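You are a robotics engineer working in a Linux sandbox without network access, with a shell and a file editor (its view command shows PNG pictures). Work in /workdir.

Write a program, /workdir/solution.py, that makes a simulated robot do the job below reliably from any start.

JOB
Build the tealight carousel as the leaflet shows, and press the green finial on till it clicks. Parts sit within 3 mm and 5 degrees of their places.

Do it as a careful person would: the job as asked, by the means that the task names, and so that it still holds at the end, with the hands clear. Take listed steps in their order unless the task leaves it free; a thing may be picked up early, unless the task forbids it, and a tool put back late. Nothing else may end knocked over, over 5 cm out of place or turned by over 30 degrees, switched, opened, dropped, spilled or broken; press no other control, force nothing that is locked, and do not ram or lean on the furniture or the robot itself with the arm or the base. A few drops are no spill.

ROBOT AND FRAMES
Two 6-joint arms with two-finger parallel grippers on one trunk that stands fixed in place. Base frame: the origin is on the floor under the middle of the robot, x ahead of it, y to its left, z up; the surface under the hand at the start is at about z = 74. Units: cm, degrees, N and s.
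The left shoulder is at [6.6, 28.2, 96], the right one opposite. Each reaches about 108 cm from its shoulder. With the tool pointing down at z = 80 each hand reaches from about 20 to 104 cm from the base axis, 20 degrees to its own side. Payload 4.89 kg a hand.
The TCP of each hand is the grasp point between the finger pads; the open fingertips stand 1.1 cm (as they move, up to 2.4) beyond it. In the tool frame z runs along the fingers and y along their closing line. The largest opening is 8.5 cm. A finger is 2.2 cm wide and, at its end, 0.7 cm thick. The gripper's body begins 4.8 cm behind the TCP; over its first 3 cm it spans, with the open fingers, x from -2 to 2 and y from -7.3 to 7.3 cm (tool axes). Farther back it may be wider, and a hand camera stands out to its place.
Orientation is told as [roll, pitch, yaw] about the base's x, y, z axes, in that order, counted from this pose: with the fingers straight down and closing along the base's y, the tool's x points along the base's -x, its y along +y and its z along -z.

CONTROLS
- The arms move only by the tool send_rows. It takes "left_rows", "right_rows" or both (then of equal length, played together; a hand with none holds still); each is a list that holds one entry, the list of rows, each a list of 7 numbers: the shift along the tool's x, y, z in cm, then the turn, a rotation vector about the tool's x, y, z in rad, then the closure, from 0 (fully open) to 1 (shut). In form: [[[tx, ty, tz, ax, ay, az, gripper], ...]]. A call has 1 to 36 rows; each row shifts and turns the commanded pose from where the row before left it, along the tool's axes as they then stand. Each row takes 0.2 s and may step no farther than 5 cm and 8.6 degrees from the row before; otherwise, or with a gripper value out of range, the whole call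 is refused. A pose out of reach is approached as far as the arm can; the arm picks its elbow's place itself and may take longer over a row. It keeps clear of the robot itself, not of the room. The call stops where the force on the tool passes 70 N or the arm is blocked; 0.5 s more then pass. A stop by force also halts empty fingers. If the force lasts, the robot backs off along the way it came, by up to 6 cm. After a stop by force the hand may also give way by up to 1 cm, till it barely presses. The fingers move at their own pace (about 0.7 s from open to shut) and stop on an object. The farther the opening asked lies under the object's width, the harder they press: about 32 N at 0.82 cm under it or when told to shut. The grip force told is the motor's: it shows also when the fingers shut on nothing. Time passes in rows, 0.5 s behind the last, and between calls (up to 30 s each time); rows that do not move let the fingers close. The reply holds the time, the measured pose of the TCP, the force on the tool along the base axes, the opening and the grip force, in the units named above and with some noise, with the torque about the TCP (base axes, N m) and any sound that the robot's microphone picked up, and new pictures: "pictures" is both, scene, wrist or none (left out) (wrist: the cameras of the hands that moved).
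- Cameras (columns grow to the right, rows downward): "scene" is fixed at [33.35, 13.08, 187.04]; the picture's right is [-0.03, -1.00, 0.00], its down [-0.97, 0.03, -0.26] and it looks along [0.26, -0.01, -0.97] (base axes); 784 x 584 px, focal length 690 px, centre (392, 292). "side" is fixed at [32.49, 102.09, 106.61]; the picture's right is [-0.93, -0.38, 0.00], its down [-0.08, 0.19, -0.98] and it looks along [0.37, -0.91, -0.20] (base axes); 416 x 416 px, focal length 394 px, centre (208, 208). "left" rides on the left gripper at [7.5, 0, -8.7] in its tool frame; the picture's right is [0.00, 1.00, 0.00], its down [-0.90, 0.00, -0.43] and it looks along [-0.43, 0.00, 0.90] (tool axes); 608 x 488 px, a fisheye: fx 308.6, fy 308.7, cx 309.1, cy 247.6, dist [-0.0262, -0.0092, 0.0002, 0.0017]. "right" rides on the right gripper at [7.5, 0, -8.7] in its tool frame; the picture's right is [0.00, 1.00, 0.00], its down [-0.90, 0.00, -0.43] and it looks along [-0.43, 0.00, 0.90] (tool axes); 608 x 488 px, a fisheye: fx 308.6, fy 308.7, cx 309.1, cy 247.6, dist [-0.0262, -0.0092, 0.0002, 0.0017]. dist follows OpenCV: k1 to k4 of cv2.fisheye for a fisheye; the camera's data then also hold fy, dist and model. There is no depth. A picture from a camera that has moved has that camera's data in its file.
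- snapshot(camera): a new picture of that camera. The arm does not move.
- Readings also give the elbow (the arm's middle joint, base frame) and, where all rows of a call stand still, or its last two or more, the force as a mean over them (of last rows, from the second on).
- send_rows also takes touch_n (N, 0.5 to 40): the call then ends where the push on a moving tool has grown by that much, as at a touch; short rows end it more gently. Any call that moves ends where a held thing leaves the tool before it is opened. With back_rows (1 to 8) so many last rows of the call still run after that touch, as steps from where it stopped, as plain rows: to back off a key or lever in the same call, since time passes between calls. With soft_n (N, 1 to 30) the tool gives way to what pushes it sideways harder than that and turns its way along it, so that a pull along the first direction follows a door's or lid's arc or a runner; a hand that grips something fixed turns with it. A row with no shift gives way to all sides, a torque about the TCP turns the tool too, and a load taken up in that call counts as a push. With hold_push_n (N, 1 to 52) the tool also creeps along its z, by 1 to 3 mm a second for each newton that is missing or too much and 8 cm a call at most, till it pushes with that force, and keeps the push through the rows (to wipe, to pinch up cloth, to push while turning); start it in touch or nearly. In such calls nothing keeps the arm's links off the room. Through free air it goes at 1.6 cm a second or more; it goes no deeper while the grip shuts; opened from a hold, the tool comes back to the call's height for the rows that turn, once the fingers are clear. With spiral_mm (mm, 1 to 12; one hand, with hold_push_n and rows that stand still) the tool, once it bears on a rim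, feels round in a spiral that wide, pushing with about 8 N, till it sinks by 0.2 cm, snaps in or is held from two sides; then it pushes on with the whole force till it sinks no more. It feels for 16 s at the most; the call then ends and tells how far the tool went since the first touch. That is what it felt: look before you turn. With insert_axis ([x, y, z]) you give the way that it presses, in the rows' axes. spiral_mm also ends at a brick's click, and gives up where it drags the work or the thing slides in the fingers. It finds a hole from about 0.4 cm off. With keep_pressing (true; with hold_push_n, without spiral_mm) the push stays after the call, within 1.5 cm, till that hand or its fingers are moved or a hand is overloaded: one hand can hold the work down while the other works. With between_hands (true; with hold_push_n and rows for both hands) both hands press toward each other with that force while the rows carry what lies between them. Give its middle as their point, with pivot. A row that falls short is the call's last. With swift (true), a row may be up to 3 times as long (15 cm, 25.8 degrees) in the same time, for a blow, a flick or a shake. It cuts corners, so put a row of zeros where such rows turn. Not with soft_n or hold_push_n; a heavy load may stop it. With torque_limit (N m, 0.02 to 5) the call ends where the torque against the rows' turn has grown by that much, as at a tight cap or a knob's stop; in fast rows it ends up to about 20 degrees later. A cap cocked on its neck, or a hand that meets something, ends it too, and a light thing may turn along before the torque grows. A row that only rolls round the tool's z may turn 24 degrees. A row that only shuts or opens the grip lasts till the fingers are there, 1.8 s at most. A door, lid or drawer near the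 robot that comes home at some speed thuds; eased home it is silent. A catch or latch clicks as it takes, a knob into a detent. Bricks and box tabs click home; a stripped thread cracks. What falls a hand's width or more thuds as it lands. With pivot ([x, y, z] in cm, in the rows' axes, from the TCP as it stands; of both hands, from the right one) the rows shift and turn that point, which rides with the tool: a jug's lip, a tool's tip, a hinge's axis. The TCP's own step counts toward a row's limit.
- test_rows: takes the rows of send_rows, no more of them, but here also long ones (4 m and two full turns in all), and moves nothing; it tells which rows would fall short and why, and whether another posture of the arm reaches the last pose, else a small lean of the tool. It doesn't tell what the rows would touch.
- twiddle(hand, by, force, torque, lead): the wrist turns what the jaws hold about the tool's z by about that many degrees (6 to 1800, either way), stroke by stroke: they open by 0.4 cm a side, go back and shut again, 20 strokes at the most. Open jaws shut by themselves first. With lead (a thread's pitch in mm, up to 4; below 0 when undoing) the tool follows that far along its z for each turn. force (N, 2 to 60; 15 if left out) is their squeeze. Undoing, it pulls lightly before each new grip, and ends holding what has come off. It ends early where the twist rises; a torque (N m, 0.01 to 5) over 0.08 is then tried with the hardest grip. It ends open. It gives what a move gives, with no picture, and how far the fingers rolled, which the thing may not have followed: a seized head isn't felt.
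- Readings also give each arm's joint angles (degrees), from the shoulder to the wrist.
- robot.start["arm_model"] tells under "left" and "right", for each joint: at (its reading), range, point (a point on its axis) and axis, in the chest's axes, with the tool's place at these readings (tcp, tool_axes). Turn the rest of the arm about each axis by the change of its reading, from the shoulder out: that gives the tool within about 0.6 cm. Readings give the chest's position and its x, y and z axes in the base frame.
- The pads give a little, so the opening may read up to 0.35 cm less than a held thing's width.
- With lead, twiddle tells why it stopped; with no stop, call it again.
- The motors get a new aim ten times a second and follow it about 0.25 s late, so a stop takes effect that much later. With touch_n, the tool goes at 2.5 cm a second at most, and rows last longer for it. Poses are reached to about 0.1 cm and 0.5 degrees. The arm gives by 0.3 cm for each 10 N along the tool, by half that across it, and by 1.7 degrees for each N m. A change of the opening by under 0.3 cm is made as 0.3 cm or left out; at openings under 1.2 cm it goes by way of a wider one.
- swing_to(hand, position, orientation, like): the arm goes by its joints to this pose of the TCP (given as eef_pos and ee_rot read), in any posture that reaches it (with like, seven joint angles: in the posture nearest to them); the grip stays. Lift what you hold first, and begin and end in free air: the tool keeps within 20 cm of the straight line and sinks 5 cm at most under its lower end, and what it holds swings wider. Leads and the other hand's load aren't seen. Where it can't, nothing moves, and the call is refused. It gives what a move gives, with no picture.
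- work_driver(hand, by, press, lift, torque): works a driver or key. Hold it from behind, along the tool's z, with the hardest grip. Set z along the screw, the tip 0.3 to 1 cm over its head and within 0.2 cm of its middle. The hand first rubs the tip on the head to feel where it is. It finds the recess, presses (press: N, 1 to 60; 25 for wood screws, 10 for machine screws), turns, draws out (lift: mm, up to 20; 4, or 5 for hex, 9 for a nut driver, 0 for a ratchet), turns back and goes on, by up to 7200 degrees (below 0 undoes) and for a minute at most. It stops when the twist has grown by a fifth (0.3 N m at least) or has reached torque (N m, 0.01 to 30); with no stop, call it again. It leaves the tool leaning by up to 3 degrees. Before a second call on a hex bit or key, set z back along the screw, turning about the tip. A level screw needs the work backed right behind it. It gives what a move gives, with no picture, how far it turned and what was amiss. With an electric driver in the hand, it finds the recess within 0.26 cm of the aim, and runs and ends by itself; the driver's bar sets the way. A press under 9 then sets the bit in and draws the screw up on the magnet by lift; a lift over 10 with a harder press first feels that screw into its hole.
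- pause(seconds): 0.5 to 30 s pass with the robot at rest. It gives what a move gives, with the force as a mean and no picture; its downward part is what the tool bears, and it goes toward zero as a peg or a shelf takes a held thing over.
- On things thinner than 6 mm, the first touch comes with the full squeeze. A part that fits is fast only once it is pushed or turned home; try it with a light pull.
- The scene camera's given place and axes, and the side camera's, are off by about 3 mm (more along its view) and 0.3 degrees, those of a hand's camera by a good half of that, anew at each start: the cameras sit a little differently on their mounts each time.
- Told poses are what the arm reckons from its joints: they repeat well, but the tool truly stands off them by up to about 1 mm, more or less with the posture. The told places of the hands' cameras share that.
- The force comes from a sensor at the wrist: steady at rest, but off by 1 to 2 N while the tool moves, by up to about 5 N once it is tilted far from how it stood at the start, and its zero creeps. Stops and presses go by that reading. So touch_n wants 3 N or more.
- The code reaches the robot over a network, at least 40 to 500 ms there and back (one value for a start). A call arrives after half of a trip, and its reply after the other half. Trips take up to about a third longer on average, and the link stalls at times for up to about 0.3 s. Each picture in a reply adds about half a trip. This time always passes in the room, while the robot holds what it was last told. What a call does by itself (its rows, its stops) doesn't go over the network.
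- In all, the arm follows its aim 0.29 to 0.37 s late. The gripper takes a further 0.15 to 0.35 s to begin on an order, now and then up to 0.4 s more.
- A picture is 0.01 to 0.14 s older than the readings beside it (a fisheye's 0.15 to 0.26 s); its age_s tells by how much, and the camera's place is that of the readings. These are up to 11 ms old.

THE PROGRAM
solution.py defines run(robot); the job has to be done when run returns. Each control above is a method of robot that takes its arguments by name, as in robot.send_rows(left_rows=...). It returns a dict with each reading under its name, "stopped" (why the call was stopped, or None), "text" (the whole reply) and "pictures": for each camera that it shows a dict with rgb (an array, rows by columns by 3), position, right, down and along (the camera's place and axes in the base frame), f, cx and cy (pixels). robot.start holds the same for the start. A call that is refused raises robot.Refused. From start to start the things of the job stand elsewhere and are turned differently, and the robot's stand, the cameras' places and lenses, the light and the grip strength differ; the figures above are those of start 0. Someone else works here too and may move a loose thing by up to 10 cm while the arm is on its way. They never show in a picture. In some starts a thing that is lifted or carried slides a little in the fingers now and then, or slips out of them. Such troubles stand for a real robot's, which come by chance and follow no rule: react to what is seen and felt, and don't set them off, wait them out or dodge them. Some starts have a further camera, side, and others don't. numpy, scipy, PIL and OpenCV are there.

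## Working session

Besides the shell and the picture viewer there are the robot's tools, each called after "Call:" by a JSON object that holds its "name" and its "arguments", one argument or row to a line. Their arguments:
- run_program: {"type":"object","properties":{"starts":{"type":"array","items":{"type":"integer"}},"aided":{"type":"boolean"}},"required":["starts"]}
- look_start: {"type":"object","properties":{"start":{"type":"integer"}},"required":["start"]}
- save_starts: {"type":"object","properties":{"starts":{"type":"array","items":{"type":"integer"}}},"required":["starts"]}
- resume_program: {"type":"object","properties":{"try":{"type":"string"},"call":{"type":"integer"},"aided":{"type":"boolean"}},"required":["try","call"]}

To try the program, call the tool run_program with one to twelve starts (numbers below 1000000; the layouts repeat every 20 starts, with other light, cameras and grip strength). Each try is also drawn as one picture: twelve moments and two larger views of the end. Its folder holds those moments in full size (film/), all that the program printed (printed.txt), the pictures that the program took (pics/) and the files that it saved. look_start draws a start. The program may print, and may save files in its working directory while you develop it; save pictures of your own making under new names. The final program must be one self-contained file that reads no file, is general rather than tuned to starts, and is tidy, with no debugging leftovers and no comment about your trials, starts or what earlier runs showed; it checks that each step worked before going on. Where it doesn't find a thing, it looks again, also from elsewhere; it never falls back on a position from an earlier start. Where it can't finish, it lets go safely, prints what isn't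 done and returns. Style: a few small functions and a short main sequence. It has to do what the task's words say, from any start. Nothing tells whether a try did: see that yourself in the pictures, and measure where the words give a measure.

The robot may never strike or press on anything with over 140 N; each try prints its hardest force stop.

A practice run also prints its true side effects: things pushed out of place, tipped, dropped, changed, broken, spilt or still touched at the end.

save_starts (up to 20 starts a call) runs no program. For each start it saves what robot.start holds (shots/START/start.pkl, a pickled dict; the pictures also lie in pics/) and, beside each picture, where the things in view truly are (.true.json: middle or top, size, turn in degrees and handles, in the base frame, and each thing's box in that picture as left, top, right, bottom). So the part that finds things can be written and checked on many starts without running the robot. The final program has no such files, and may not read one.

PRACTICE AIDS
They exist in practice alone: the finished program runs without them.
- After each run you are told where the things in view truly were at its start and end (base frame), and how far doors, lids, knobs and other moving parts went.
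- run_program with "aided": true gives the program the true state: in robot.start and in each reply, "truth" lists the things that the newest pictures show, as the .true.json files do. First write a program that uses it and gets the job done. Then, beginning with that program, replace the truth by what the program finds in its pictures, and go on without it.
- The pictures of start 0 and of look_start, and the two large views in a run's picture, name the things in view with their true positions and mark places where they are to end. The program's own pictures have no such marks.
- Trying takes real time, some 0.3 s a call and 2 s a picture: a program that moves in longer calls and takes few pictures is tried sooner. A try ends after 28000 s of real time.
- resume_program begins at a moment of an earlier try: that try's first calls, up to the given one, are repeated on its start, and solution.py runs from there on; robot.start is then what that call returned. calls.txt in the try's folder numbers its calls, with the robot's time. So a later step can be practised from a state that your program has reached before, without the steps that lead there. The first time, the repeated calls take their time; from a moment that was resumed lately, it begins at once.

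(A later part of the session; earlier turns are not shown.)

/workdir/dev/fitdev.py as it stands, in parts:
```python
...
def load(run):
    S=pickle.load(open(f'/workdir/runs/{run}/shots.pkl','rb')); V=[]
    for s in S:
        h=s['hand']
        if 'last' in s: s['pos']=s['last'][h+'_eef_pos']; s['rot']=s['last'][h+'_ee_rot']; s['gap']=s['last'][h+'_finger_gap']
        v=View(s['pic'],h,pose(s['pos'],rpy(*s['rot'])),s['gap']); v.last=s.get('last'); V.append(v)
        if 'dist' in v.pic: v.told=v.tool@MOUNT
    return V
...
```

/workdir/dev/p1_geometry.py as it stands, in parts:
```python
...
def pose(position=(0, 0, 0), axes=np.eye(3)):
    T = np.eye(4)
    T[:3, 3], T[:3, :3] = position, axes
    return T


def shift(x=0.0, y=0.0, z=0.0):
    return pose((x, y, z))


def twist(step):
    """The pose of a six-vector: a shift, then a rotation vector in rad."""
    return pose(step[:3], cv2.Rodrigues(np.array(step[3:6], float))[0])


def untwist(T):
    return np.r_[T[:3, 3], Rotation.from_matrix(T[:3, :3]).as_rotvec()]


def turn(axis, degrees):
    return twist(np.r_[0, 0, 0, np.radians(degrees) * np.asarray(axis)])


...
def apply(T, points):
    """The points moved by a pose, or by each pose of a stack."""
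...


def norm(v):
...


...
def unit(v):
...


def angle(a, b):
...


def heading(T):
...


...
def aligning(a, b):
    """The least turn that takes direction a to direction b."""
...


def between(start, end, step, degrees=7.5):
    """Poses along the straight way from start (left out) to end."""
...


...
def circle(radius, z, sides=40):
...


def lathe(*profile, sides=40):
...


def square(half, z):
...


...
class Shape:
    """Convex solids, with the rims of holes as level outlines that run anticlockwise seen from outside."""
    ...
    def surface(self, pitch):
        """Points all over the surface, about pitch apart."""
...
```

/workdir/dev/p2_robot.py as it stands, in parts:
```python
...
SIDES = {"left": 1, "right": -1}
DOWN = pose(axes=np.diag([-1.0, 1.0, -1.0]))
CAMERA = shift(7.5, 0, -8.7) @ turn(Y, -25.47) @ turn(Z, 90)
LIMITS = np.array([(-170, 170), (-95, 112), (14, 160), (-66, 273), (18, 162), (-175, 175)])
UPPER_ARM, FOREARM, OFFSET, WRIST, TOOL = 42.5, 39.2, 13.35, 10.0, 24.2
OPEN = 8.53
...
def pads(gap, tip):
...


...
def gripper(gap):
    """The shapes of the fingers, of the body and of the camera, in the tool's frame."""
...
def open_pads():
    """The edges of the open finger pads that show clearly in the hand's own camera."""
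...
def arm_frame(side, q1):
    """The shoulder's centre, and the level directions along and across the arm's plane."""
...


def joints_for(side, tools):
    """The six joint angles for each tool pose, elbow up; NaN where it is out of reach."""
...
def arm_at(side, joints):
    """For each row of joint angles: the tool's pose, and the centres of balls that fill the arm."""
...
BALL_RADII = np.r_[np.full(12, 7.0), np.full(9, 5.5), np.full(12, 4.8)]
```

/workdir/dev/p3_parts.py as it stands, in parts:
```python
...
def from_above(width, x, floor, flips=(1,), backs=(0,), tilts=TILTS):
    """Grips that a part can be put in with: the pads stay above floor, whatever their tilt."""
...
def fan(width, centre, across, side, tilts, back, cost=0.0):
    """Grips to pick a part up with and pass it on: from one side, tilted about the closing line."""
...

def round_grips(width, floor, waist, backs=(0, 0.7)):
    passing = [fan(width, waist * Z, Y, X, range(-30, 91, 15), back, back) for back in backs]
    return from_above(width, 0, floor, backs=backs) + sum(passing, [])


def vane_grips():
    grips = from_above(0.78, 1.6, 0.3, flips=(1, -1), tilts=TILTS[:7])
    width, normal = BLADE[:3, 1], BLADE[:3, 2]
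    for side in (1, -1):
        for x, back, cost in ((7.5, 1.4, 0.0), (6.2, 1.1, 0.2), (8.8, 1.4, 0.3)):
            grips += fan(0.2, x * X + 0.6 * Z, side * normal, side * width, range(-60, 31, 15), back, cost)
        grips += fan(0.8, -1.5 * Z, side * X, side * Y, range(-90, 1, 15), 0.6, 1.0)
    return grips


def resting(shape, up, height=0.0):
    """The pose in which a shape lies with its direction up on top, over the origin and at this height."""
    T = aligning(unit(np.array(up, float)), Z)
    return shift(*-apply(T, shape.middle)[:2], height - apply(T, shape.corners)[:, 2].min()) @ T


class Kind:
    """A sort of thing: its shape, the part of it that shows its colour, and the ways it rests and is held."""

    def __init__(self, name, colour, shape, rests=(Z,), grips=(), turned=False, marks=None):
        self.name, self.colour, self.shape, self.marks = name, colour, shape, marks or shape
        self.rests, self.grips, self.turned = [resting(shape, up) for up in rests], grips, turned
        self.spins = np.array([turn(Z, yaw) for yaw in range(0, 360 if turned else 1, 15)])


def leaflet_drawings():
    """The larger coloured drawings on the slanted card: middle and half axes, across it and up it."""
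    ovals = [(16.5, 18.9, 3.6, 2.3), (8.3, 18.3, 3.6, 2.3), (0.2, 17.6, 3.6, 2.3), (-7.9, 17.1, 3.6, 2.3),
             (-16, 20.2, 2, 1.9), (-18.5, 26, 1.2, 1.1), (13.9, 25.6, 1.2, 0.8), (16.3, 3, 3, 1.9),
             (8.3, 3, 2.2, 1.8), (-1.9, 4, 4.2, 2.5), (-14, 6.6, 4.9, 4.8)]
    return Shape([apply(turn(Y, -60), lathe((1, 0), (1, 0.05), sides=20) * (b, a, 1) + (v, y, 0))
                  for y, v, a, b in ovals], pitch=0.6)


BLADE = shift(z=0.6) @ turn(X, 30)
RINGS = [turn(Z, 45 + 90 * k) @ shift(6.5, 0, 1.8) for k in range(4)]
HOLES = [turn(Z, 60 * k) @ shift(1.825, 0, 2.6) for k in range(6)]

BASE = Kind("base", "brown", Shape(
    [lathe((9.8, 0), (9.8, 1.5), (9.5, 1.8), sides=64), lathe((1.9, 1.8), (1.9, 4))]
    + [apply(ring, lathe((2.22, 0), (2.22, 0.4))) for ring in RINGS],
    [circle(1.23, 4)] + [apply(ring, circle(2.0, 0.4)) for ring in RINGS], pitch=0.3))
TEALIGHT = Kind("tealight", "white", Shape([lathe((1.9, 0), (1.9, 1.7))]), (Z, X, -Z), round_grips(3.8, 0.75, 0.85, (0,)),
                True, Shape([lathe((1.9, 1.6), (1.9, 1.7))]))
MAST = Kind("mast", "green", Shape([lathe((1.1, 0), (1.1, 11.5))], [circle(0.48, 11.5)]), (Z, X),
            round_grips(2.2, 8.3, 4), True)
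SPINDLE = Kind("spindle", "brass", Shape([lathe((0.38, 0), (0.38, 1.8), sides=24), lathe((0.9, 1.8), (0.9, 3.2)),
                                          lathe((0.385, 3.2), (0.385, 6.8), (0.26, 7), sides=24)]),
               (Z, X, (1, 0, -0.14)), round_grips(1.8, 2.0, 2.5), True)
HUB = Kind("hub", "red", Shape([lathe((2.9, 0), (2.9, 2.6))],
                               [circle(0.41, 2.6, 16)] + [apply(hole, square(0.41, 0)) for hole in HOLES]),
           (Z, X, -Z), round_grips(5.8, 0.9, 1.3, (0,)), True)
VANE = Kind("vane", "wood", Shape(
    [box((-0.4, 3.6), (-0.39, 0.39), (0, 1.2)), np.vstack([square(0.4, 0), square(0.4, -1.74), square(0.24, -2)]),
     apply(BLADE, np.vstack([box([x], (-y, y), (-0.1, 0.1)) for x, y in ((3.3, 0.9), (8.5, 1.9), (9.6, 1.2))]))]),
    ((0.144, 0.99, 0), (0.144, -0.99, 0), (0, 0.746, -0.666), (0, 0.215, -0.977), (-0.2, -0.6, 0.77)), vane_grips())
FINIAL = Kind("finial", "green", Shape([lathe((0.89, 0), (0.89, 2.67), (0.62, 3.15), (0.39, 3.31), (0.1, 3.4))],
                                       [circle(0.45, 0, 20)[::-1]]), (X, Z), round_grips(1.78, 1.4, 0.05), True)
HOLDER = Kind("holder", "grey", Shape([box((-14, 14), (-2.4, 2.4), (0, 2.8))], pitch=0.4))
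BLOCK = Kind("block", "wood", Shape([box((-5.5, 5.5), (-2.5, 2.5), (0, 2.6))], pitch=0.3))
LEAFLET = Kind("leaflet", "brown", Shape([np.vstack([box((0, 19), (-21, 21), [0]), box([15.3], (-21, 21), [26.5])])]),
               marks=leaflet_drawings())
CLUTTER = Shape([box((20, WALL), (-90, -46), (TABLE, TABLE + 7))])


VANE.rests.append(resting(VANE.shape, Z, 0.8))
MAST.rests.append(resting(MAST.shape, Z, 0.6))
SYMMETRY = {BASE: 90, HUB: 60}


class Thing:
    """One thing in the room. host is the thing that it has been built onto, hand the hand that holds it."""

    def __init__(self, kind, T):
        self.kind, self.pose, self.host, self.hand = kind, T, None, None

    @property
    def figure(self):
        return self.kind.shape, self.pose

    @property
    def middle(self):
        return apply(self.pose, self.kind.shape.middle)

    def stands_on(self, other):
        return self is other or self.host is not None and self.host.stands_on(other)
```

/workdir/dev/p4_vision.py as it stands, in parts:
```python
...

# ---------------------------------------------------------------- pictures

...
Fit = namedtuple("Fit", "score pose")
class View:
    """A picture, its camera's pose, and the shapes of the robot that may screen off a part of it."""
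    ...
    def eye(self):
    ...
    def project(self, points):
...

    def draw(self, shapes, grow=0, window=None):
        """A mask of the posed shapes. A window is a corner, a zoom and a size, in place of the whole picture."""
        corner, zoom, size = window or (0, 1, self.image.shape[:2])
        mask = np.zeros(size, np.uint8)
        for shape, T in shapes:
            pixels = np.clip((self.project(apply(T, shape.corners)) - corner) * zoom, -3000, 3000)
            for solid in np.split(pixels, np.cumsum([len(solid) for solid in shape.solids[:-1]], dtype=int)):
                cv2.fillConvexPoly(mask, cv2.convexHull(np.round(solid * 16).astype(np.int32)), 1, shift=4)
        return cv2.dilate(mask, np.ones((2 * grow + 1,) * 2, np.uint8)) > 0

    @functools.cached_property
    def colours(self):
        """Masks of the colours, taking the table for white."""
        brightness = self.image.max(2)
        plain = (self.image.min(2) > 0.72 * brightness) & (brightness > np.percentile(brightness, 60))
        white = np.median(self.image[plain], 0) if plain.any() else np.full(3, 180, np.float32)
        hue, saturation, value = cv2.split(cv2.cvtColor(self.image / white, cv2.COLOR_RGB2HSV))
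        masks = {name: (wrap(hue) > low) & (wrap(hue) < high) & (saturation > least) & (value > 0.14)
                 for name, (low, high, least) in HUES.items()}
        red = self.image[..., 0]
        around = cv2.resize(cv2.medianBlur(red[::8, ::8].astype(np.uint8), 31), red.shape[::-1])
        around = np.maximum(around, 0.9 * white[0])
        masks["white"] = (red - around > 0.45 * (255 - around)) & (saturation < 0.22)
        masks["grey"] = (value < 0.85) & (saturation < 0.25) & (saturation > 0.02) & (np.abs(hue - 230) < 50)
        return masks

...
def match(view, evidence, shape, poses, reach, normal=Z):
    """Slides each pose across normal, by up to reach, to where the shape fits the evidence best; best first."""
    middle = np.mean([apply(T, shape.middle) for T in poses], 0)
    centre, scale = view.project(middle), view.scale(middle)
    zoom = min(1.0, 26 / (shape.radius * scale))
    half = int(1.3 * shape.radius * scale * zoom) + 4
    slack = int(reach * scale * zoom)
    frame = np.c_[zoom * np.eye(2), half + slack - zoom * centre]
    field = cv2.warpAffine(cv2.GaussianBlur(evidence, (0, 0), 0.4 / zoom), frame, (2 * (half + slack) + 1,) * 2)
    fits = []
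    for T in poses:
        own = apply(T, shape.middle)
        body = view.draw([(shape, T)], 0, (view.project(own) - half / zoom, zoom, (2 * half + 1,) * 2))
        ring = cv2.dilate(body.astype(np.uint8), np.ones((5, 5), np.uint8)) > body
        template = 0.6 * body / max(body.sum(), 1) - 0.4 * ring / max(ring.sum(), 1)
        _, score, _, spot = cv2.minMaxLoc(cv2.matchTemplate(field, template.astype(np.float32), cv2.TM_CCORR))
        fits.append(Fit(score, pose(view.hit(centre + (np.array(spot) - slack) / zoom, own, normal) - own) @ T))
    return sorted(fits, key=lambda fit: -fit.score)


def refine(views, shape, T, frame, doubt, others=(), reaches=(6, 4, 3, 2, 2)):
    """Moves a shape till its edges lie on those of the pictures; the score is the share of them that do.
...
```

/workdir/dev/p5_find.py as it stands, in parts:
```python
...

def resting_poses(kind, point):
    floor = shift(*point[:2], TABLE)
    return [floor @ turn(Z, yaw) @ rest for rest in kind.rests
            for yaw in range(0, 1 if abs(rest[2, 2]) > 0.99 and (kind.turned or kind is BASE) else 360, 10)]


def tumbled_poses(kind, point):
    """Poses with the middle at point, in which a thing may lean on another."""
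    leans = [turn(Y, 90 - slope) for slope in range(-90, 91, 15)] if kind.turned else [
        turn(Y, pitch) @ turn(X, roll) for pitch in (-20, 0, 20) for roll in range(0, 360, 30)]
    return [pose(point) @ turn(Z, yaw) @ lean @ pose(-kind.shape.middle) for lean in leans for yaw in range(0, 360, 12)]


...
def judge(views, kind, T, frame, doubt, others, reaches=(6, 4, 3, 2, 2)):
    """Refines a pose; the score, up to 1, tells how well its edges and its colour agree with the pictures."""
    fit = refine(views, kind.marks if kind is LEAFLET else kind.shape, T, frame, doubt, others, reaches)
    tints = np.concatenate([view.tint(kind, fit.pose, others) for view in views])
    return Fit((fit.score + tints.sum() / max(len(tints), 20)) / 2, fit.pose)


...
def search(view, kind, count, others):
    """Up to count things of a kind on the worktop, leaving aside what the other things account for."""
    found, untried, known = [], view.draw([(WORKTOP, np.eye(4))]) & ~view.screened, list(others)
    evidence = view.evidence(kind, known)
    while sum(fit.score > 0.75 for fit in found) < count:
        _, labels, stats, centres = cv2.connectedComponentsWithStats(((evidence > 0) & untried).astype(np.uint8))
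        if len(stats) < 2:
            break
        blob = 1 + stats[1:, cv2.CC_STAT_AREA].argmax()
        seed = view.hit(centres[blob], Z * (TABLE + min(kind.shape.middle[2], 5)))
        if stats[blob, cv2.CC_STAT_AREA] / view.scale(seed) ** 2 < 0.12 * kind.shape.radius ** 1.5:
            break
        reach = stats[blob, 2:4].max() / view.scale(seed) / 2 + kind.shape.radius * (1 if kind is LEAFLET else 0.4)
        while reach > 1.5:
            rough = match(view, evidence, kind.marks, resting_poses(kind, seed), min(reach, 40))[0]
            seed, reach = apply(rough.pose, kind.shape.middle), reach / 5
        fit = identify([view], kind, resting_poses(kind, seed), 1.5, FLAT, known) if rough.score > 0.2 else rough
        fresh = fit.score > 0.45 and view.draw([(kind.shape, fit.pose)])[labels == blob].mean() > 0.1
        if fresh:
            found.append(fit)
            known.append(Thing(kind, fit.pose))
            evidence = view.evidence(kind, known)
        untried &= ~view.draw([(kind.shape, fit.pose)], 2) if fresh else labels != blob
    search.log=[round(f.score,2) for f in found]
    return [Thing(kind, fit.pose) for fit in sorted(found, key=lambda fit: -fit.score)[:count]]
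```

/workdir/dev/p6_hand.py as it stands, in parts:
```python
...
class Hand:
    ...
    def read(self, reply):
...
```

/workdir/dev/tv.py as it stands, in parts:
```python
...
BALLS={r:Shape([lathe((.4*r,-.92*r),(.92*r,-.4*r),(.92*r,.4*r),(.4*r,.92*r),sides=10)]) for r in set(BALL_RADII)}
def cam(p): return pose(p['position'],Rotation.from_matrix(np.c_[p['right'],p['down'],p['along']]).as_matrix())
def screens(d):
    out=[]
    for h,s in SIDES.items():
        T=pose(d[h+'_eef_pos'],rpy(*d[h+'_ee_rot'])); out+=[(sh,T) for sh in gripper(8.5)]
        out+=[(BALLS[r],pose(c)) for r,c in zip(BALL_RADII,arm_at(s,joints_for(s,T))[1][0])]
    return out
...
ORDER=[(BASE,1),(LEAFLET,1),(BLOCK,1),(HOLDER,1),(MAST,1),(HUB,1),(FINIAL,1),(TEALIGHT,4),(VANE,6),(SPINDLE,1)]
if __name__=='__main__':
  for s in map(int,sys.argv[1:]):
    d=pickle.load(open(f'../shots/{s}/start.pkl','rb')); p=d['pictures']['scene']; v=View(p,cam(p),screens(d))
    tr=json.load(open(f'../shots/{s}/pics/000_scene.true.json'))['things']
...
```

```bash
cd /workdir/dev; python3 - <<'EOF'
s=open('p3_parts.py').read()
a=s.index('def resting(shape'); b=s.index('def leaflet_drawings')
s=s[:a]+'''class Kind:
    """A sort of thing: its shape, the marks on it that show its colour, and the ways it rests and is held.

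    A rest is the direction that is up, with the height of the lowest point if that is off the table.
    """

    def __init__(self, name, colour, shape, rests=(Z,), grips=(), marks=None, yaws=range(0, 360, 10), turned=False):
        self.name, self.colour, self.shape, self.marks = name, colour, shape, marks or shape
        self.grips, self.turned = grips, turned
        self.spins = np.array([turn(Z, yaw) for yaw in range(0, 360 if turned else 1, 15)])
        self.rests = []
        for rest in rests:
            T = aligning(unit(np.array(rest[:3], float)), Z)
            T = shift(*-apply(T, self.marks.middle)[:2], sum(rest[3:]) - apply(T, shape.corners)[:, 2].min()) @ T
            self.rests += [turn(Z, yaw) @ T for yaw in ([0] if turned and abs(T[2, 2]) > 0.99 else yaws)]


'''+s[b:]
a=s.index('BASE = Kind'); b=s.index('CLUTTER =')
s=s[:a]+'''BASE = Kind("base", "brown", Shape(
    [lathe((9.8, 0), (9.8, 1.5), (9.5, 1.8), sides=64), lathe((1.9, 1.8), (1.9, 4))]
    + [apply(ring, lathe((2.22, 0), (2.22, 0.4))) for ring in RINGS],
    [circle(1.23, 4)] + [apply(ring, circle(2.0, 0.4)) for ring in RINGS], pitch=0.3), turned=True)
TEALIGHT = Kind("tealight", "white", Shape([lathe((1.9, 0), (1.9, 1.7))]), (Z, X, -Z),
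                round_grips(3.8, 0.75, 0.85, (0,)), Shape([lathe((1.9, 1.6), (1.9, 1.7))]), turned=True)
MAST = Kind("mast", "green", Shape([lathe((1.1, 0), (1.1, 11.5))], [circle(0.48, 11.5)]), (Z, (*Z, 0.6), X),
            round_grips(2.2, 8.3, 4), turned=True)
SPINDLE = Kind("spindle", "brass", Shape([lathe((0.38, 0), (0.38, 1.8), sides=24), lathe((0.9, 1.8), (0.9, 3.2)),
                                          lathe((0.385, 3.2), (0.385, 6.8), (0.26, 7), sides=24)]),
               (Z, X, (1, 0, -0.14)), round_grips(1.8, 2.0, 2.5), turned=True)
HUB = Kind("hub", "red", Shape([lathe((2.9, 0), (2.9, 2.6))],
                               [circle(0.41, 2.6, 16)] + [apply(hole, square(0.41, 0)) for hole in HOLES]),
           (Z, X, -Z), round_grips(5.8, 0.9, 1.3, (0,)), turned=True)
VANE = Kind("vane", "wood", Shape(
    [box((-0.4, 3.6), (-0.39, 0.39), (0, 1.2)), np.vstack([square(0.4, 0), square(0.4, -1.74), square(0.24, -2)]),
     apply(BLADE, np.vstack([box([x], (-y, y), (-0.1, 0.1)) for x, y in ((3.3, 0.9), (8.5, 1.9), (9.6, 1.2))]))]),
    ((0.144, 1, 0), (0.144, -1, 0), (0, 0.75, -0.67), (0, 0.22, -1), (-0.2, -0.6, 0.77), (*Z, 0.8)), vane_grips())
FINIAL = Kind("finial", "green", Shape([lathe((0.89, 0), (0.89, 2.67), (0.62, 3.15), (0.39, 3.31), (0.1, 3.4))],
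                                       [circle(0.45, 0, 20)[::-1]]), (X, Z), round_grips(1.78, 1.4, 0.05), turned=True)
HOLDER = Kind("holder", "grey", Shape([box((-14, 14), (-2.4, 2.4), (0, 2.8))], pitch=0.4), yaws=range(0, 180, 5))
BLOCK = Kind("block", "wood", Shape([box((-5.5, 5.5), (-2.5, 2.5), (0, 2.6))], pitch=0.3), yaws=range(0, 180, 10))
LEAFLET = Kind("leaflet", "brown", Shape([np.vstack([box((0, 19), (-21, 21), [0]), box([15.3], (-21, 21), [26.5])])]),
               marks=leaflet_drawings(), yaws=range(-45, 46, 3))
'''+s[b:]
s=s.replace('''VANE.rests.append(resting(VANE.shape, Z, 0.8))
MAST.rests.append(resting(MAST.shape, Z, 0.6))
''','')
s=s.replace('''    def stands_on(self''','''    def contains(self, points):
        local = apply(inv(self.pose), points)
        return np.any([(local @ planes[:, :3].T + planes[:, 3]).max(1) < -0.3 for planes in self.kind.shape.planes], 0)

    def stands_on(self''')
open('p3_parts.py','w').write(s)
s=open('p5_find.py').read()
a=s.index('def resting_poses'); b=s.index('def tumbled')
s=s[:a]+'''def resting_poses(kind, point):
    return shift(*point[:2], TABLE) @ np.array(kind.rests)


'''+s[b:]
s=s.replace("seed, reach = apply(rough.pose, kind.shape.middle), reach / 5","seed, reach = apply(rough.pose, kind.marks.middle), reach / 5")
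s=s.replace('''    return Fit((fit.score + tints.sum() / max(len(tints), 20)) / 2, fit.pose)''','''    points = apply(fit.pose, kind.shape.surface(kind.shape.radius / 12))
    buried = sum(other.contains(points).mean() for other in others if fit.pose[2, 2] < 0.98
                 and norm(other.middle - points[0]) < other.kind.shape.radius + 2 * kind.shape.radius)
    return Fit((fit.score + tints.sum() / max(len(tints), 20)) / 2 - 2 * buried, fit.pose)''')
open('p5_find.py','w').write(s)
EOF
(python3 tv.py $(seq 0 9) > /tmp/a.txt &  python3 tv.py $(seq 10 19) > /tmp/b.txt; wait); cat /tmp/a.txt /tmp/b.txt
```

```text
0: base[.89] leaf[.63] bloc[.8] hold[.81] mast[]e[None] hub[.93] fini[.83] teal[.9 .91 .93 .93] vane[.9 .9 .91 .84 .87 .81] spin[.7] 5.6
1: base[.96] leaf[.68] bloc[.86] hold[.78] mast[.67] hub[.95] fini[.88] teal[.85 .85 .85 .82] vane[.9 .88 .82 .9 .86]e[.6 9.9 .2 .5 .3 .4] spin[.89] 5.9
2: base[.93] leaf[.64] bloc[.87] hold[.78] mast[.67] hub[.94] fini[.89] teal[.92 .92 .93]e[.8 11.2 .7 .8] vane[.89 .77 .87 .86 .87 .83] spin[.64] 4.9
3: base[.91] leaf[.7] bloc[.83] hold[.88] mast[.72] hub[.95] fini[.89] teal[.65 .64 .87 .85 .86 .85] vane[.93 .91 .88 .76 .89 .83] spin[.78] 6.2
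4: base[.95] leaf[.74] bloc[.88] hold[.88] mast[.61] hub[.93] fini[.87] teal[.94 .9 .92 .82] vane[.9 .9 .92 .92 .91 .87] spin[.84] 5.0
5: base[.91] leaf[.75] bloc[.81] hold[.82] mast[.64] hub[.95] fini[.8] teal[.91 .91 .92 .83] vane[.83 .86 .87 .9 .85 .84] spin[.76] 4.4
6: base[.94] leaf[.68] bloc[.83] hold[.87] mast[.74] hub[.94] fini[.91] teal[.86 .87 .86 .86] vane[.9 .91 .88 .91 .85 .86] spin[.9] 4.5
7: base[.91] leaf[.65] bloc[.8] hold[.86] mast[.68 .55]e[1.6] hub[.93] fini[.9] teal[.92 .88 .86 .81] vane[.89 .88 .88 .84 .87 .86] spin[.73] 5.0
8: base[.88] leaf[.67] bloc[.82] hold[.46 .51] mast[.56] hub[.96] fini[.82] teal[.87 .88 .9 .9] vane[.82 .89 .79 .79 .73]e[.3 .3 .4 15.0 .2 .3] spin[.83] 5.5
9: base[.91] leaf[.67] bloc[.82] hold[.88] mast[.74 .58] hub[.95] fini[.87] teal[.85 .84 .84 .83] vane[.9 .92 .84 .88 .87 .83] spin[.88] 5.7
10: base[.89] leaf[.73] bloc[.82] hold[.7] mast[.58] hub[.95] fini[.85] teal[.9 .92 .91 .9] vane[.9 .84 .85 .86]e[1.9 .2 .4 15.5 .7 .4] spin[.68] 5.3
11: base[.92] leaf[.71] bloc[.81] hold[.81] mast[.63] hub[.83] fini[.78] teal[.86 .84 .78 .78] vane[.91 .89 .9 .89 .89 .68] spin[.74] 5.1
12: base[.93] leaf[.71] bloc[.85] hold[.78] mast[.68 .48] hub[.93] fini[.84] teal[.9 .93 .89 .86] vane[.89 .92 .87 .86 .83 .88] spin[]e[None] 4.9
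13: base[.96] leaf[.69] bloc[.86] hold[.67]e[3.2] mast[.7 .48] hub[.6]e[2.4] fini[.86] teal[.96 .9 .88 .66] vane[.92 .83 .91 .85 .85 .91] spin[.86] 4.8
14: base[.89] leaf[.68] bloc[.83] hold[.47 .63] mast[.6] hub[.95] fini[.88] teal[.93 .95 .92 .91] vane[.84 .85 .81 .74 .72]e[.8 .7 .6 .6 6.3 .6] spin[.69] 6.4
15: base[.87] leaf[.67] bloc[.72] hold[.81] mast[]e[None] hub[.96] fini[.82] teal[.89 .91 .87 .8] vane[.85 .85 .84 .79 .63]e[1.1 1.0 1.4 1.0 .9 23.8] spin[.67] 5.4
16: base[.9] leaf[.69] bloc[.84] hold[.62] mast[.7] hub[.95] fini[.79] teal[.85 .91 .93]e[8.6 .3 .3 .3] vane[.88 .87 .89 .81 .86]e[.3 8.5 .2 .3 .3 .3] spin[.63] 5.8
17: base[.9]e[1.6] leaf[.72] bloc[.86] hold[.78]e[1.3] mast[.62]e[1.5] hub[.95]e[1.4] fini[.88]e[1.3] teal[.93 .92 .91 .93]e[2.0 1.7 1.6 1.9] vane[.9 .86 .84 .88 .83 .75]e[1.2 1.3 1.2 1.2 1.4 1.3] spin[.81]e[1.6] 5.8
18: base[.9] leaf[.7] bloc[.78] hold[.81] mast[.7] hub[.95] fini[.83] teal[.82 .82 .82 .82] vane[.88 .89 .9 .82 .88 .82] spin[.88] 5.2
19: base[.94] leaf[.74] bloc[.87] hold[.84] mast[.67 .64] hub[.96] fini[.87] teal[.85 .87 .83 .86] vane[.91 .89 .9 .86 .89]e[.9 .9 .9 .8 .8 12.4] spin[.73] 4.9
```

```bash
cd /workdir/dev; python3 - <<'EOF'
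s=open('p4_vision.py').read()
a=s.index('    def draw(self'); b=s.index('    @functools.cached_property\n    def colours')
s=s[:a]+'''    def contour(self, solid):
        """The pixels round a convex solid, whose straight edges a fisheye bends."""
        rays = apply(aligning(solid.mean(0) - self.eye, Z), solid - self.eye)
        flat = (rays[:, :2] / np.maximum(rays[:, 2:], 0.1)).astype(np.float32)
        rim = solid[cv2.convexHull(flat, returnPoints=False)[:, 0]]
        return self.project(np.linspace(rim, np.roll(rim, -1, 0), 8, endpoint=False, axis=1).reshape(-1, 3))

    def draw(self, figures, grow=0):
        """A mask of the posed shapes."""
        mask = np.zeros(self.image.shape[:2], np.uint8)
        for shape, T in figures:
            if angle(apply(T, shape.middle) - self.eye, self.camera[:3, 2]) < 100:
                for solid in shape.solids:
                    cv2.fillPoly(mask, [np.clip(self.contour(apply(T, solid)), -3000, 3000).round().astype(np.int32)], 1)
        return cv2.dilate(mask, np.ones((2 * grow + 1,) * 2, np.uint8)) > 0

    def stamp(self, shape, T, zoom, half):
        """A small mask of one posed shape, centred on its middle."""
        mask, centre = np.zeros((2 * half + 1,) * 2, np.uint8), self.project(apply(T, shape.middle))
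        pixels = np.round(16 * ((self.project(apply(T, shape.corners)) - centre) * zoom + half)).astype(np.int32)
        for solid in np.split(pixels, np.cumsum([len(solid) for solid in shape.solids[:-1]], dtype=int)):
            cv2.fillConvexPoly(mask, cv2.convexHull(solid), 1, shift=4)
        return mask

'''+s[b:]
s=s.replace('''        own = apply(T, shape.middle)
        body = view.draw([(shape, T)], 0, (view.project(own) - half / zoom, zoom, (2 * half + 1,) * 2))
        ring = cv2.dilate(body.astype(np.uint8), np.ones((5, 5), np.uint8)) > body
''','''        own, body = apply(T, shape.middle), view.stamp(shape, T, zoom, half)
        ring = cv2.dilate(body, np.ones((5, 5), np.uint8)) - body
''')
s=s.replace('''        masks["grey"] =''','''        gleams = (value > 1.1) & cv2.dilate(masks["brass"].astype(np.uint8), np.ones((7, 7), np.uint8)).astype(bool)
        masks["brass"] |= gleams & masks["white"]
        masks["grey"] =''')
open('p4_vision.py','w').write(s)
s=open('p3_parts.py').read()
a=s.index('def round_grips'); b=s.index('def vane_grips')
s=s[:a]+'''def round_grips(width, floor, waist, waist_width, backs=(0, 0.7)):
    passing = [fan(waist_width, waist * Z, Y, X, range(-30, 91, 15), back, back) for back in backs]
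    return from_above(width, 0, floor, backs=backs) + sum(passing, [])


'''+s[b:]
s=s.replace("round_grips(3.8, 0.75, 0.85, (0,))","round_grips(3.8, 0.75, 0.85, 3.8, (0,))").replace("round_grips(2.2, 8.3, 4)","round_grips(2.2, 8.3, 4, 2.2)").replace("round_grips(1.8, 2.0, 2.5)","round_grips(1.8, 2.0, 0.4, 0.76)").replace("round_grips(5.8, 0.9, 1.3, (0,))","round_grips(5.8, 0.9, 1.3, 5.8, (0,))").replace("round_grips(1.78, 1.4, 0.05)","round_grips(1.78, 1.4, -0.1, 1.78)")
s=s.replace('''SYMMETRY = {BASE: 90, HUB: 60}
''','''SYMMETRY = {BASE: 90, HUB: 60}
STOCK = {BASE: 1, LEAFLET: 1, BLOCK: 1, HOLDER: 1, MAST: 1, HUB: 1, FINIAL: 1, TEALIGHT: 4, VANE: 6, SPINDLE: 1}

# The steps in their order: what a part is put onto, its places there, and how far it goes in.
Step = namedtuple("Step", "host seats depth")
STEPS = {TEALIGHT: Step(BASE, RINGS, 0.4), MAST: Step(BASE, [shift(z=1.8)], 2.2),
         SPINDLE: Step(MAST, [shift(z=9.7)], 1.8), HUB: Step(SPINDLE, [shift(z=3.2)], 3.8),
         VANE: Step(HUB, HOLES, 2.0), FINIAL: Step(HUB, [shift(z=2.6)], 1.2)}
''')
s=s.replace("self.kind, self.pose, self.host, self.hand = kind, T, None, None","self.kind, self.pose, self.host = kind, T, None").replace(", hand the hand that holds it","")
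open('p3_parts.py','w').write(s)
EOF
cat > p6_hand.py <<'EOF'
from p5_find import *


# ---------------------------------------------------------------- the hands and what is known of the room

BALLS = {r: Shape([lathe((0.4, -0.92), (0.92, -0.4), (0.92, 0.4), (0.4, 0.92), sides=10) * r]) for r in set(BALL_RADII)}


class Trouble(Exception):
    """A step that did not work, and is to be tried again from a new look."""


class Hand:
    """One arm. grip is the pose of the held thing in the tool's frame, and width its width between the pads."""

    def __init__(self, robot, name):
        self.robot, self.name, self.side = robot, name, SIDES[name]
        self.held, self.grip, self.width, self.opening = None, None, None, OPEN
        self.camera, self.calibrations = CAMERA, []
        self.home = shift(33, 58 * self.side, 106) @ DOWN
        self.read(robot.start)

    def read(self, reply):
        axes = Rotation.from_euler("xyz", reply[self.name + "_ee_rot"], degrees=True).as_matrix()
        self.tool = pose(reply[self.name + "_eef_pos"], axes) @ DOWN
        self.joints = np.delete(reply[self.name + "_joint angles"], 2)
        self.gap, self.reply = reply[self.name + "_finger_gap"], reply
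        if self.held:
            self.held.pose = self.tool @ self.grip

    def follow(self, poses, pictures="none", **options):
        """Takes the tool through the poses, a row for each; False if it was stopped on the way."""
        closure = float(np.clip(1 - self.opening / OPEN, 0, 1))
        for first in range(0, len(poses), 36):
            way = [self.tool, *poses[first:first + 36]]
            rows = [[*map(float, untwist(inv(a) @ b)), closure] for a, b in zip(way, way[1:])]
            self.read(self.robot.send_rows(**{self.name + "_rows": [rows]}, pictures=pictures, **options))
            if self.reply["stopped"]:
                return False
        return True

    def line(self, goal, step, **options):
        return self.follow(between(self.tool, goal, step, min(7.5, 4 * step)), **options)

    def move(self, goal, step, **options):
        if not self.line(goal, step, **options):
            raise Trouble(f"the {self.name} hand was stopped: {self.reply['stopped']}")

    def set_opening(self, opening):
        self.opening = min(opening, OPEN)
        self.follow([self.tool])

    def squeeze(self, kind, width):
        """Shuts on a part, lightly on a tealight's thin cup, and tells whether the fingers met it."""
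        self.set_opening(width - (0.35 if kind is TEALIGHT else 0.9))
        return max(self.opening + 0.1, width - 0.4) < self.gap < width + 0.25 or self.gap < width < 0.3

    def figures(self):
        """The posed shapes of the gripper and of the arm."""
        balls = zip(BALL_RADII, arm_at(self.side, self.joints)[1][0])
        return [(shape, self.tool) for shape in gripper(round(max(self.gap, 0), 1))] + [
            (BALLS[radius], pose(centre)) for radius, centre in balls]

    def view(self, picture, screens=()):
        """A picture of the hand's camera. Open fingers in it tell how the camera sits on its mount."""
        view = View(picture, self.tool @ self.camera, [])
        if self.gap > OPEN - 0.1 and len(self.calibrations) < 9:
            view.camera = self.tool @ CAMERA
            fit = refine([view], open_pads(), self.tool, view.camera, (0.2, 0.2, 0.3, 0.1, 0.1, 0.1), (), (12, 8, 5, 3, 2, 2))
            if fit.score > 0.6:
                self.calibrations.append(untwist(inv(CAMERA) @ inv(fit.pose) @ view.camera))
                self.camera = CAMERA @ twist(np.median(self.calibrations, 0))
        view.camera, view.screens = self.tool @ self.camera, self.figures()[:2] + list(screens)
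        return view


class Cell:
    """The robot and the things around it."""

    def __init__(self, robot):
        self.robot, self.things, self.scene_error = robot, [], np.eye(4)
        self.hands = [Hand(robot, name) for name in SIDES]
        for hand in self.hands:
            hand.view(robot.start["pictures"][hand.name])

    def other(self, hand):
        return self.hands[hand is self.hands[0]]

    def find(self, kind):
        return next((thing for thing in self.things if thing.kind is kind), None)

    def without(self, *left_out):
        return [thing for thing in self.things if thing not in left_out]

    def built(self, kind):
        return [thing for thing in self.things if thing.kind is kind and thing.host]

    def relocate(self, thing, T):
        """Notes a thing's new pose; what has been built onto it goes along."""
        change = T @ inv(thing.pose)
        for part in self.things:
            if part.stands_on(thing):
                part.pose = change @ part.pose

    def seats(self, kind):
        """The poses in which a part of this kind may still be put in."""
        host, poses = self.find(STEPS[kind].host), []
        for seat in host.pose @ np.array(STEPS[kind].seats):
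            if all(norm(part.pose[:3, 3] - seat[:3, 3]) > 0.9 for part in self.built(kind)):
                in_step = turn(Z, heading(self.find(BASE).pose) - heading(seat)) if kind.turned else np.eye(4)
                poses += list(seat @ in_step @ kind.spins[::2 if kind is HUB else 1])
        return np.array(poses)

    def look(self, hand):
        hand.follow([hand.tool] * 2, pictures="wrist")
        return hand.view(hand.reply["pictures"][hand.name], self.other(hand).figures())

    def overview(self):
        picture = self.robot.snapshot(camera="scene")["pictures"]["scene"]
        axes = Rotation.from_matrix(np.c_[picture["right"], picture["down"], picture["along"]]).as_matrix()
        return View(picture, self.scene_error @ pose(picture["position"], axes), sum((hand.figures() for hand in self.hands), []))
EOF
cat > p7_plan.py <<'EOF'
from p6_hand import *


# ---------------------------------------------------------------- planning

Plan = namedtuple("Plan", "cost hand grip pose")
NO_PLAN = Plan(np.inf, None, None, None)
WIDER, RELEASE, HOVER = 1.4, 0.7, 9.0


def cloud(figures):
    return np.vstack([apply(T, shape.surface(0.25 if shape.radius < 6.5 and len(shape.corners) != 40 else
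                                             0.5 if shape.radius < 15 else 1.0)) for shape, T in figures])


def obstacles(things, *figures):
    return cKDTree(cloud([thing.figure for thing in things] + [(CLUTTER, np.eye(4)), *figures]), balanced_tree=False)


@functools.cache
def gripper_points(gap):
    """Points on the gripper, each with the room that it is to be left."""
    clouds = [shape.surface(pitch) for shape, pitch in zip(gripper(gap), (0.45, 1.3, 1.3))]
    return np.vstack(clouds), np.repeat((0.15, 0.8, 0.9), [len(points) for points in clouds])


def clearance(tree, tools, gap, side=None, cargo=np.zeros((0, 3)), floor=TABLE):
    """For each tool pose: the spare room round the gripper, its cargo and, if a side is given, that arm."""
    points, margins = gripper_points(round(max(gap, 0), 1))
    groups = [(apply(tools, np.vstack([points, cargo])), np.r_[margins, np.zeros(len(cargo))])]
    if side:
        groups.append((arm_at(side, np.nan_to_num(joints_for(side, tools)))[1], BALL_RADII + 0.5))
    room = np.full(len(tools), 3.0)
    for points, margins in groups:
        distance = tree.query(points, distance_upper_bound=3 + margins.max())[0]
        distance = np.minimum(distance, np.minimum(points[..., 2] - floor, WALL - points[..., 0]))
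        room = np.minimum(room, (distance - margins).min(1))
    return room


def crowding(room):
    """The cost of so little spare room."""
    return np.inf if room < 0 else 3 * max(0, 0.8 - room) ** 2 + 0.1 * (3 - room)


def backed(tool, *distances):
    return np.array([tool @ shift(z=-distance) for distance in distances])


def raised(tool, *heights):
    return np.array([shift(z=height) @ tool for height in heights])


def strain(hand, ways):
    """For each way (a few tool poses): a cost for the wrist's travel and the arm's stretch; inf if out of reach."""
    joints = joints_for(hand.side, ways).reshape(len(ways), -1, 6)
    travel = np.abs(joints[:, 0] - hand.joints) @ (0.006, 0, 0, 0.002, 0.002, 0.003)
    near_limits = np.maximum(0, np.maximum(LIMITS[:, 0] + 22 - joints, joints - LIMITS[:, 1] + 22)).sum(2).max(1)
    reachable = np.isfinite(joints).all((1, 2)) & (np.ptp(joints[..., 5], axis=1) < 90)
    return np.where(reachable, travel + near_limits / 15, np.inf)


def cheapest(costs, complete):
    """The best plan: complete(index) makes the plan of one option, which costs at least costs[index]."""
    best = NO_PLAN
    for index in np.argsort(costs):
        if costs[index] + 0.25 >= best.cost:
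            break
        best = min(best, complete(index), key=lambda plan: plan.cost)
    return best


def plan_placing(cell, tree, hand, kind, grip):
    """The seat at which this hand best puts in a part that it holds by this grip."""
    seats, depth = cell.seats(kind), STEPS[kind].depth
    ways = np.array([raised(seat @ grip.tool, 0, depth / 2, depth + 1, depth + 5) for seat in seats])
    costs = strain(hand, ways)

    def complete(index):
        room = clearance(tree, ways[index], grip.width + RELEASE, hand.side).min()
        return Plan(costs[index] + crowding(room), hand, grip, seats[index])

    return cheapest(costs, complete)


def plan_meeting(cell, tree, giver, first, second):
    """Where the part is best held for two grips at once: low over the table, and away from the carousel."""
    left, right = (first, second)[::giver.side]
    up, across = -unit(left.tool[:3, 2] + right.tool[:3, 2]), unit(right.tool[:3, 2] - left.tool[:3, 2])
    level = inv(pose((first.tool[:3, 3] + second.tool[:3, 3]) / 2, np.c_[np.cross(across, up), across, up]))
    options = np.array(list(itertools.product((42, 50, 58), (-20, -10, 0, 10, 20), (83, 88, 96, 104), (0, -25))))
    poses = np.array([pose(option[:3]) @ turn(Y, option[3]) @ level for option in options])
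    costs = (options[:, 2] - 83) / 12 + np.abs(options[:, 3]) / 80
    costs += np.maximum(0, 24 - norm(options[:, :2] - cell.find(BASE).middle[:2])) / 10
    sides = [(hand, grip, poses[:, None] @ backed(grip.tool, 0, HOVER)) for hand, grip in ((giver, first), (cell.other(giver), second))]
    costs += sum(strain(hand, ways) for hand, _, ways in sides) / 2

    def complete(index):
        room = min(clearance(tree, ways[index], grip.width + WIDER, hand.side).min() for hand, grip, ways in sides)
        return Plan(costs[index] + crowding(room - 2), cell.other(giver), second, poses[index])

    return cheapest(costs, complete)


def plan_handover(cell, tree, giver, kind, first):
    """The grip by which the other hand best takes a part over to put it in, and the part's pose for that."""
    taker = cell.other(giver)
    seconds = [grip._replace(tool=spin @ grip.tool) for grip in kind.grips if grip.final for spin in kind.spins[::2]]
    apart = np.array([angle(first.tool[:3, 2], grip.tool[:3, 2]) for grip in seconds])
    costs = np.where((apart > 45) & (apart < 140), [grip.cost for grip in seconds] + ((apart - 85) / 50) ** 2, np.inf)
    holding = cKDTree(np.vstack([apply(tool, gripper_points(round(first.width + extra, 1))[0]) for extra, tool in
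                                 zip((0, RELEASE, RELEASE), backed(first.tool, 0, 0, 2))]))

    def complete(index):
        second = seconds[index]
        cost = crowding(clearance(holding, backed(second.tool, 0, 1.5, 4), second.width + WIDER, floor=-np.inf).min())
        cost += plan_placing(cell, tree, taker, kind, second).cost if cost < np.inf else 0
        meeting = plan_meeting(cell, tree, giver, first, second) if cost < np.inf else NO_PLAN
        return meeting._replace(cost=costs[index] + cost + meeting.cost / 4)

    return cheapest(costs + 0.6, complete)


def plan_pick(cell, part):
    """The hand and the grip to pick a part up with, so that it can be put in, if need be by the other hand."""
    kind, tree = part.kind, obstacles(cell.without(part))
    level = turn(Z, np.degrees(np.arctan2(part.pose[2, 1], part.pose[2, 0])) * kind.turned * (abs(part.pose[2, 2]) < 0.97))
    options = [(hand, number, grip._replace(tool=level @ spin @ grip.tool)) for number, grip in enumerate(kind.grips)
               for spin in kind.spins for hand in cell.hands if (part.pose @ level @ spin @ grip.tool)[2, 2] < -0.45]
    tools = part.pose @ np.array([grip.tool for _, _, grip in options])
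    ways = np.concatenate([tools[:, None] @ backed(np.eye(4), 0, 1, 2.5, 5, HOVER), (shift(z=4) @ tools)[:, None]], 1)
    costs = (angle(tools[:, :3, 2], -Z) / 45) ** 2 + [grip.cost + 2.5 * (not grip.final) for _, _, grip in options]
    costs += np.where([hand is cell.hands[0] for hand, _, _ in options], *[strain(hand, ways) for hand in cell.hands])

    @functools.cache
    def onward(hand, number):
        grip = kind.grips[number]
        direct = plan_placing(cell, tree, hand, kind, grip).cost if grip.final else np.inf
        return direct if direct < np.inf else 2.5 * grip.final + plan_handover(cell, tree, hand, kind, grip).cost

    def complete(index):
        hand, number, grip = options[index]
        cost = crowding(clearance(tree, ways[index, :1], grip.width).min())
        cost += crowding(clearance(tree, ways[index], grip.width + WIDER, hand.side).min()) if cost < np.inf else 0
        return Plan(costs[index] + cost + (onward(hand, number) if cost < np.inf else 0), hand, grip, part.pose)

    return cheapest(costs + 0.5, complete)


def rows_along(side, waypoints):
    """Tool poses a row apart on the way through these joint angles, slower near both ends."""
    fine = np.vstack([np.linspace(a, b, 60) for a, b in zip(waypoints, waypoints[1:])])
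    tools = arm_at(side, fine)[0]
    turns = Rotation.from_matrix(tools[:-1, :3, :3].swapaxes(1, 2) @ tools[1:, :3, :3]).magnitude()
    progress = np.r_[0, np.cumsum(np.maximum(norm(np.diff(tools[:, :3, 3], axis=0)) / 3.5, np.degrees(turns) / 6.5))]
    speeds = np.minimum(1, 0.4 * np.minimum(np.arange(1, int(progress[-1]) + 4), np.arange(int(progress[-1]) + 3, 0, -1)))
    marks = np.r_[0, np.cumsum(speeds)] * progress[-1] / speeds.sum()
    return arm_at(side, np.stack([np.interp(marks, progress, column) for column in fine.T], 1))[0]


def detours(hand, goal):
    """Joint angles from the tool to the goal: straight on, then over ever higher ways, then by way of anywhere."""
    start, end = hand.joints, joints_for(hand.side, goal)[0]
    yield start, end
    for rise, back in itertools.product((0, 5, 10, 16, 24, 34), (0, 10)):
        vias, top = [], max(hand.tool[2, 3], goal[2, 3]) + rise
        for joints, tool in ((start, hand.tool), (end, goal)):
            behind = joints_for(hand.side, tool @ shift(z=-back))[0]
            behind = behind if np.abs(behind - joints).max() < 60 else joints
            lever = norm(tool[:2, 3] - arm_frame(hand.side, 0.0)[0][:2]) - WRIST
            lift = np.degrees(max(0, top - arm_at(hand.side, behind)[0][0, 2, 3]) / max(lever, 25))
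            vias.append([behind, behind - lift * np.array([0, 1, 0, 1, 0, 0])])
        yield start, *vias[0], *vias[1][::-1], end
    for offset in np.random.default_rng(0).normal(0, 18, (40, 6)):
        yield start, np.clip((start + end) / 2 + offset, *(LIMITS + (5, -5)).T), end


def plan_route(cell, hand, goal):
    """Tool poses to the goal that keep clear of everything; near the ends the room may be as tight as there."""
    if np.isnan(joints_for(hand.side, goal)).any():
        raise Trouble(f"the {hand.name} hand does not reach its goal")
    tree = obstacles(cell.without(hand.held), *cell.other(hand).figures())
    cargo = apply(hand.grip, hand.held.kind.shape.surface(0.6)) if hand.held else np.zeros((0, 3))
    for waypoints in detours(hand, goal):
        tools = rows_along(hand.side, waypoints)
        room = clearance(tree, tools, max(hand.gap, hand.opening), hand.side, cargo)
        needed = np.min([room[end] + 0.15 * norm(tools[:, :3, 3] - tools[end, :3, 3]) for end in (0, -1)], 0)
        if np.all(room > np.minimum(needed, 2.5) - 0.2):
            return [*(hand.tool @ inv(tools[0]) @ tools[1:2]), *tools[2:-1], goal]
    raise Trouble(f"the {hand.name} hand has no free way")
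EOF
cat > tp.py <<'EOF'
"""offline planner check on the scene-derived layouts"""
from p7_plan import *
from tv import cam, screens
import pickle, sys, time, os
np.set_printoptions(precision=1,suppress=True,linewidth=200)
class Fake:
    def __init__(s,d): s.start=d
def layout(s):
    d=pickle.load(open(f'../shots/{s}/start.pkl','rb')); cell=Cell(Fake(d))
    f=f'/tmp/lay{s}.pkl'
    if not os.path.exists(f):
        p=d['pictures']['scene']; v=View(p,cam(p),screens(d)); th=[]
        for k,n in STOCK.items(): th+=search(v,k,n,th)
        pickle.dump([(t.kind.name,t.pose) for t in th],open(f,'wb'))
    K={k.name:k for k in STOCK}
    cell.things=[Thing(K[n],T) for n,T in pickle.load(open(f,'rb'))]
    for h in cell.hands: h.tool=h.home; h.joints=joints_for(h.side,h.home)[0]
    return cell
if __name__=='__main__':
  for s in map(int,sys.argv[1:]):
    cell=layout(s); line=f'{s}:'; t0=time.time()
    for kind in STEPS:
        if not cell.find(kind): cell.things.append(Thing(kind,shift(40,-5,74))); line+=' (fake)'
        line+=' '+kind.name[:3]
        for part in [t for t in cell.things if t.kind is kind]:
            p=plan_pick(cell,part); tree=obstacles(cell.without(part))
            if p.hand is None: line+=f' NONE{part.middle}'; seat=cell.seats(kind)[0]
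            else:
                tilt=angle((part.pose@p.grip.tool)[:3,2],-Z)
                line+=f' {p.hand.name[0]}{p.cost:.0f}/{tilt:.0f}'+('' if p.grip.width==kind.grips[0].width or p.grip.width==.2 else 'p')
                q=plan_placing(cell,tree,p.hand,kind,p.grip) if p.grip.final else NO_PLAN
                if q.hand is None:
                    h=plan_handover(cell,tree,p.hand,kind,p.grip); line+='h'; q=plan_placing(cell,tree,h.hand,kind,h.grip)
                seat=q.pose; t=angle((seat@q.grip.tool)[:3,2],-Z)
                if t>3: line+=f'>{t:.0f}'
            part.pose=seat; part.host=cell.find(STEPS[kind].host)
    print(line,f'{time.time()-t0:.0f}s',[len(h.calibrations) for h in cell.hands],flush=True)
EOF
(python3 tp.py $(seq 0 9) > /tmp/a.txt 2>&1 &  python3 tp.py $(seq 10 19) > /tmp/b.txt 2>&1; wait); cat /tmp/a.txt /tmp/b.txt
```

```text
Still running in the background as job /tmp/bash_jobs.1000/ab1727f74064 (pid 2105).
```

```bash
cat /tmp/a.txt /tmp/b.txt; kill -- -$(cat /tmp/bash_jobs.1000/ab1727f74064/pid); cd /workdir/dev; timeout 300 python3 -m cProfile -s cumtime tp.py 0 | head -40 | cut -c1-200
```

```text
10: tea l3/1 l3/0 l3/0 l3/1 mas l1/0 spi l3/10>10 hub r2/0 van r6/30h>20 r7/38h>10 NONE[ 73.4 -40.7  75.4] r6/30h>20 fin r8/0h>10 553s [1, 1]
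```

```bash
cd /workdir/dev; cat > t3.py <<'EOF'
from tp import *
import p7_plan
cell=layout(0); part=cell.find(TEALIGHT)
t=time.time(); tree=obstacles(cell.without(part)); print('tree',tree.n,time.time()-t)
t=time.time(); tree=obstacles(cell.without(part)); print('tree',tree.n,time.time()-t)
tools=backed(part.pose@TEALIGHT.grips[0].tool,0,1,2.5,5,9,4)
clearance(tree,tools,5.2,1)
for side in (None,1):
    t=time.time(); print(clearance(tree,tools,5.2,side),time.time()-t)
P=apply(tools,gripper_points(5.2)[0])
for tr,name in ((tree,'unbal'),(cKDTree(tree.data,leafsize=64,balanced_tree=False),'64'),(cKDTree(tree.data,leafsize=64,balanced_tree=False,compact_nodes=False),'64nc')):
  for ub in (3.9,2.0):
    t=time.time(); tr.query(P,distance_upper_bound=ub); print(name,ub,P.shape,time.time()-t)
t=time.time(); np.array([raised(seat @ TEALIGHT.grips[0].tool, 0, 1,2,3) for seat in cell.seats(TEALIGHT)]); print('seats',time.time()-t)
c0=p7_plan.clearance; n=[0]
def c(*a,**k): n[0]+=1; return c0(*a,**k)
p7_plan.clearance=c
t=time.time(); p=plan_pick(cell,part); print(p.cost,n,time.time()-t)
EOF
timeout 200 python3 t3.py; nproc; uptime
```

```text
tree 36110 0.04529380798339844
tree 36110 0.004984140396118164
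[-0.1  0.2  0.9  2.1  3.   1.6] 0.006529092788696289
[-0.1  0.2  0.9  2.1  3.   1.6] 0.007869720458984375
unbal 3.9 (6, 1414, 3) 0.006079196929931641
unbal 2.0 (6, 1414, 3) 0.0030558109283447266
64 3.9 (6, 1414, 3) 0.006654977798461914
64 2.0 (6, 1414, 3) 0.004085540771484375
64nc 3.9 (6, 1414, 3) 0.0027501583099365234
64nc 2.0 (6, 1414, 3) 0.0018303394317626953
seats 0.001668691635131836
2.6357479268527655 [1024] 16.223462104797363
2
 04:02:19 up  1:03,  0 users,  load average: 0.95, 1.27, 1.19
```

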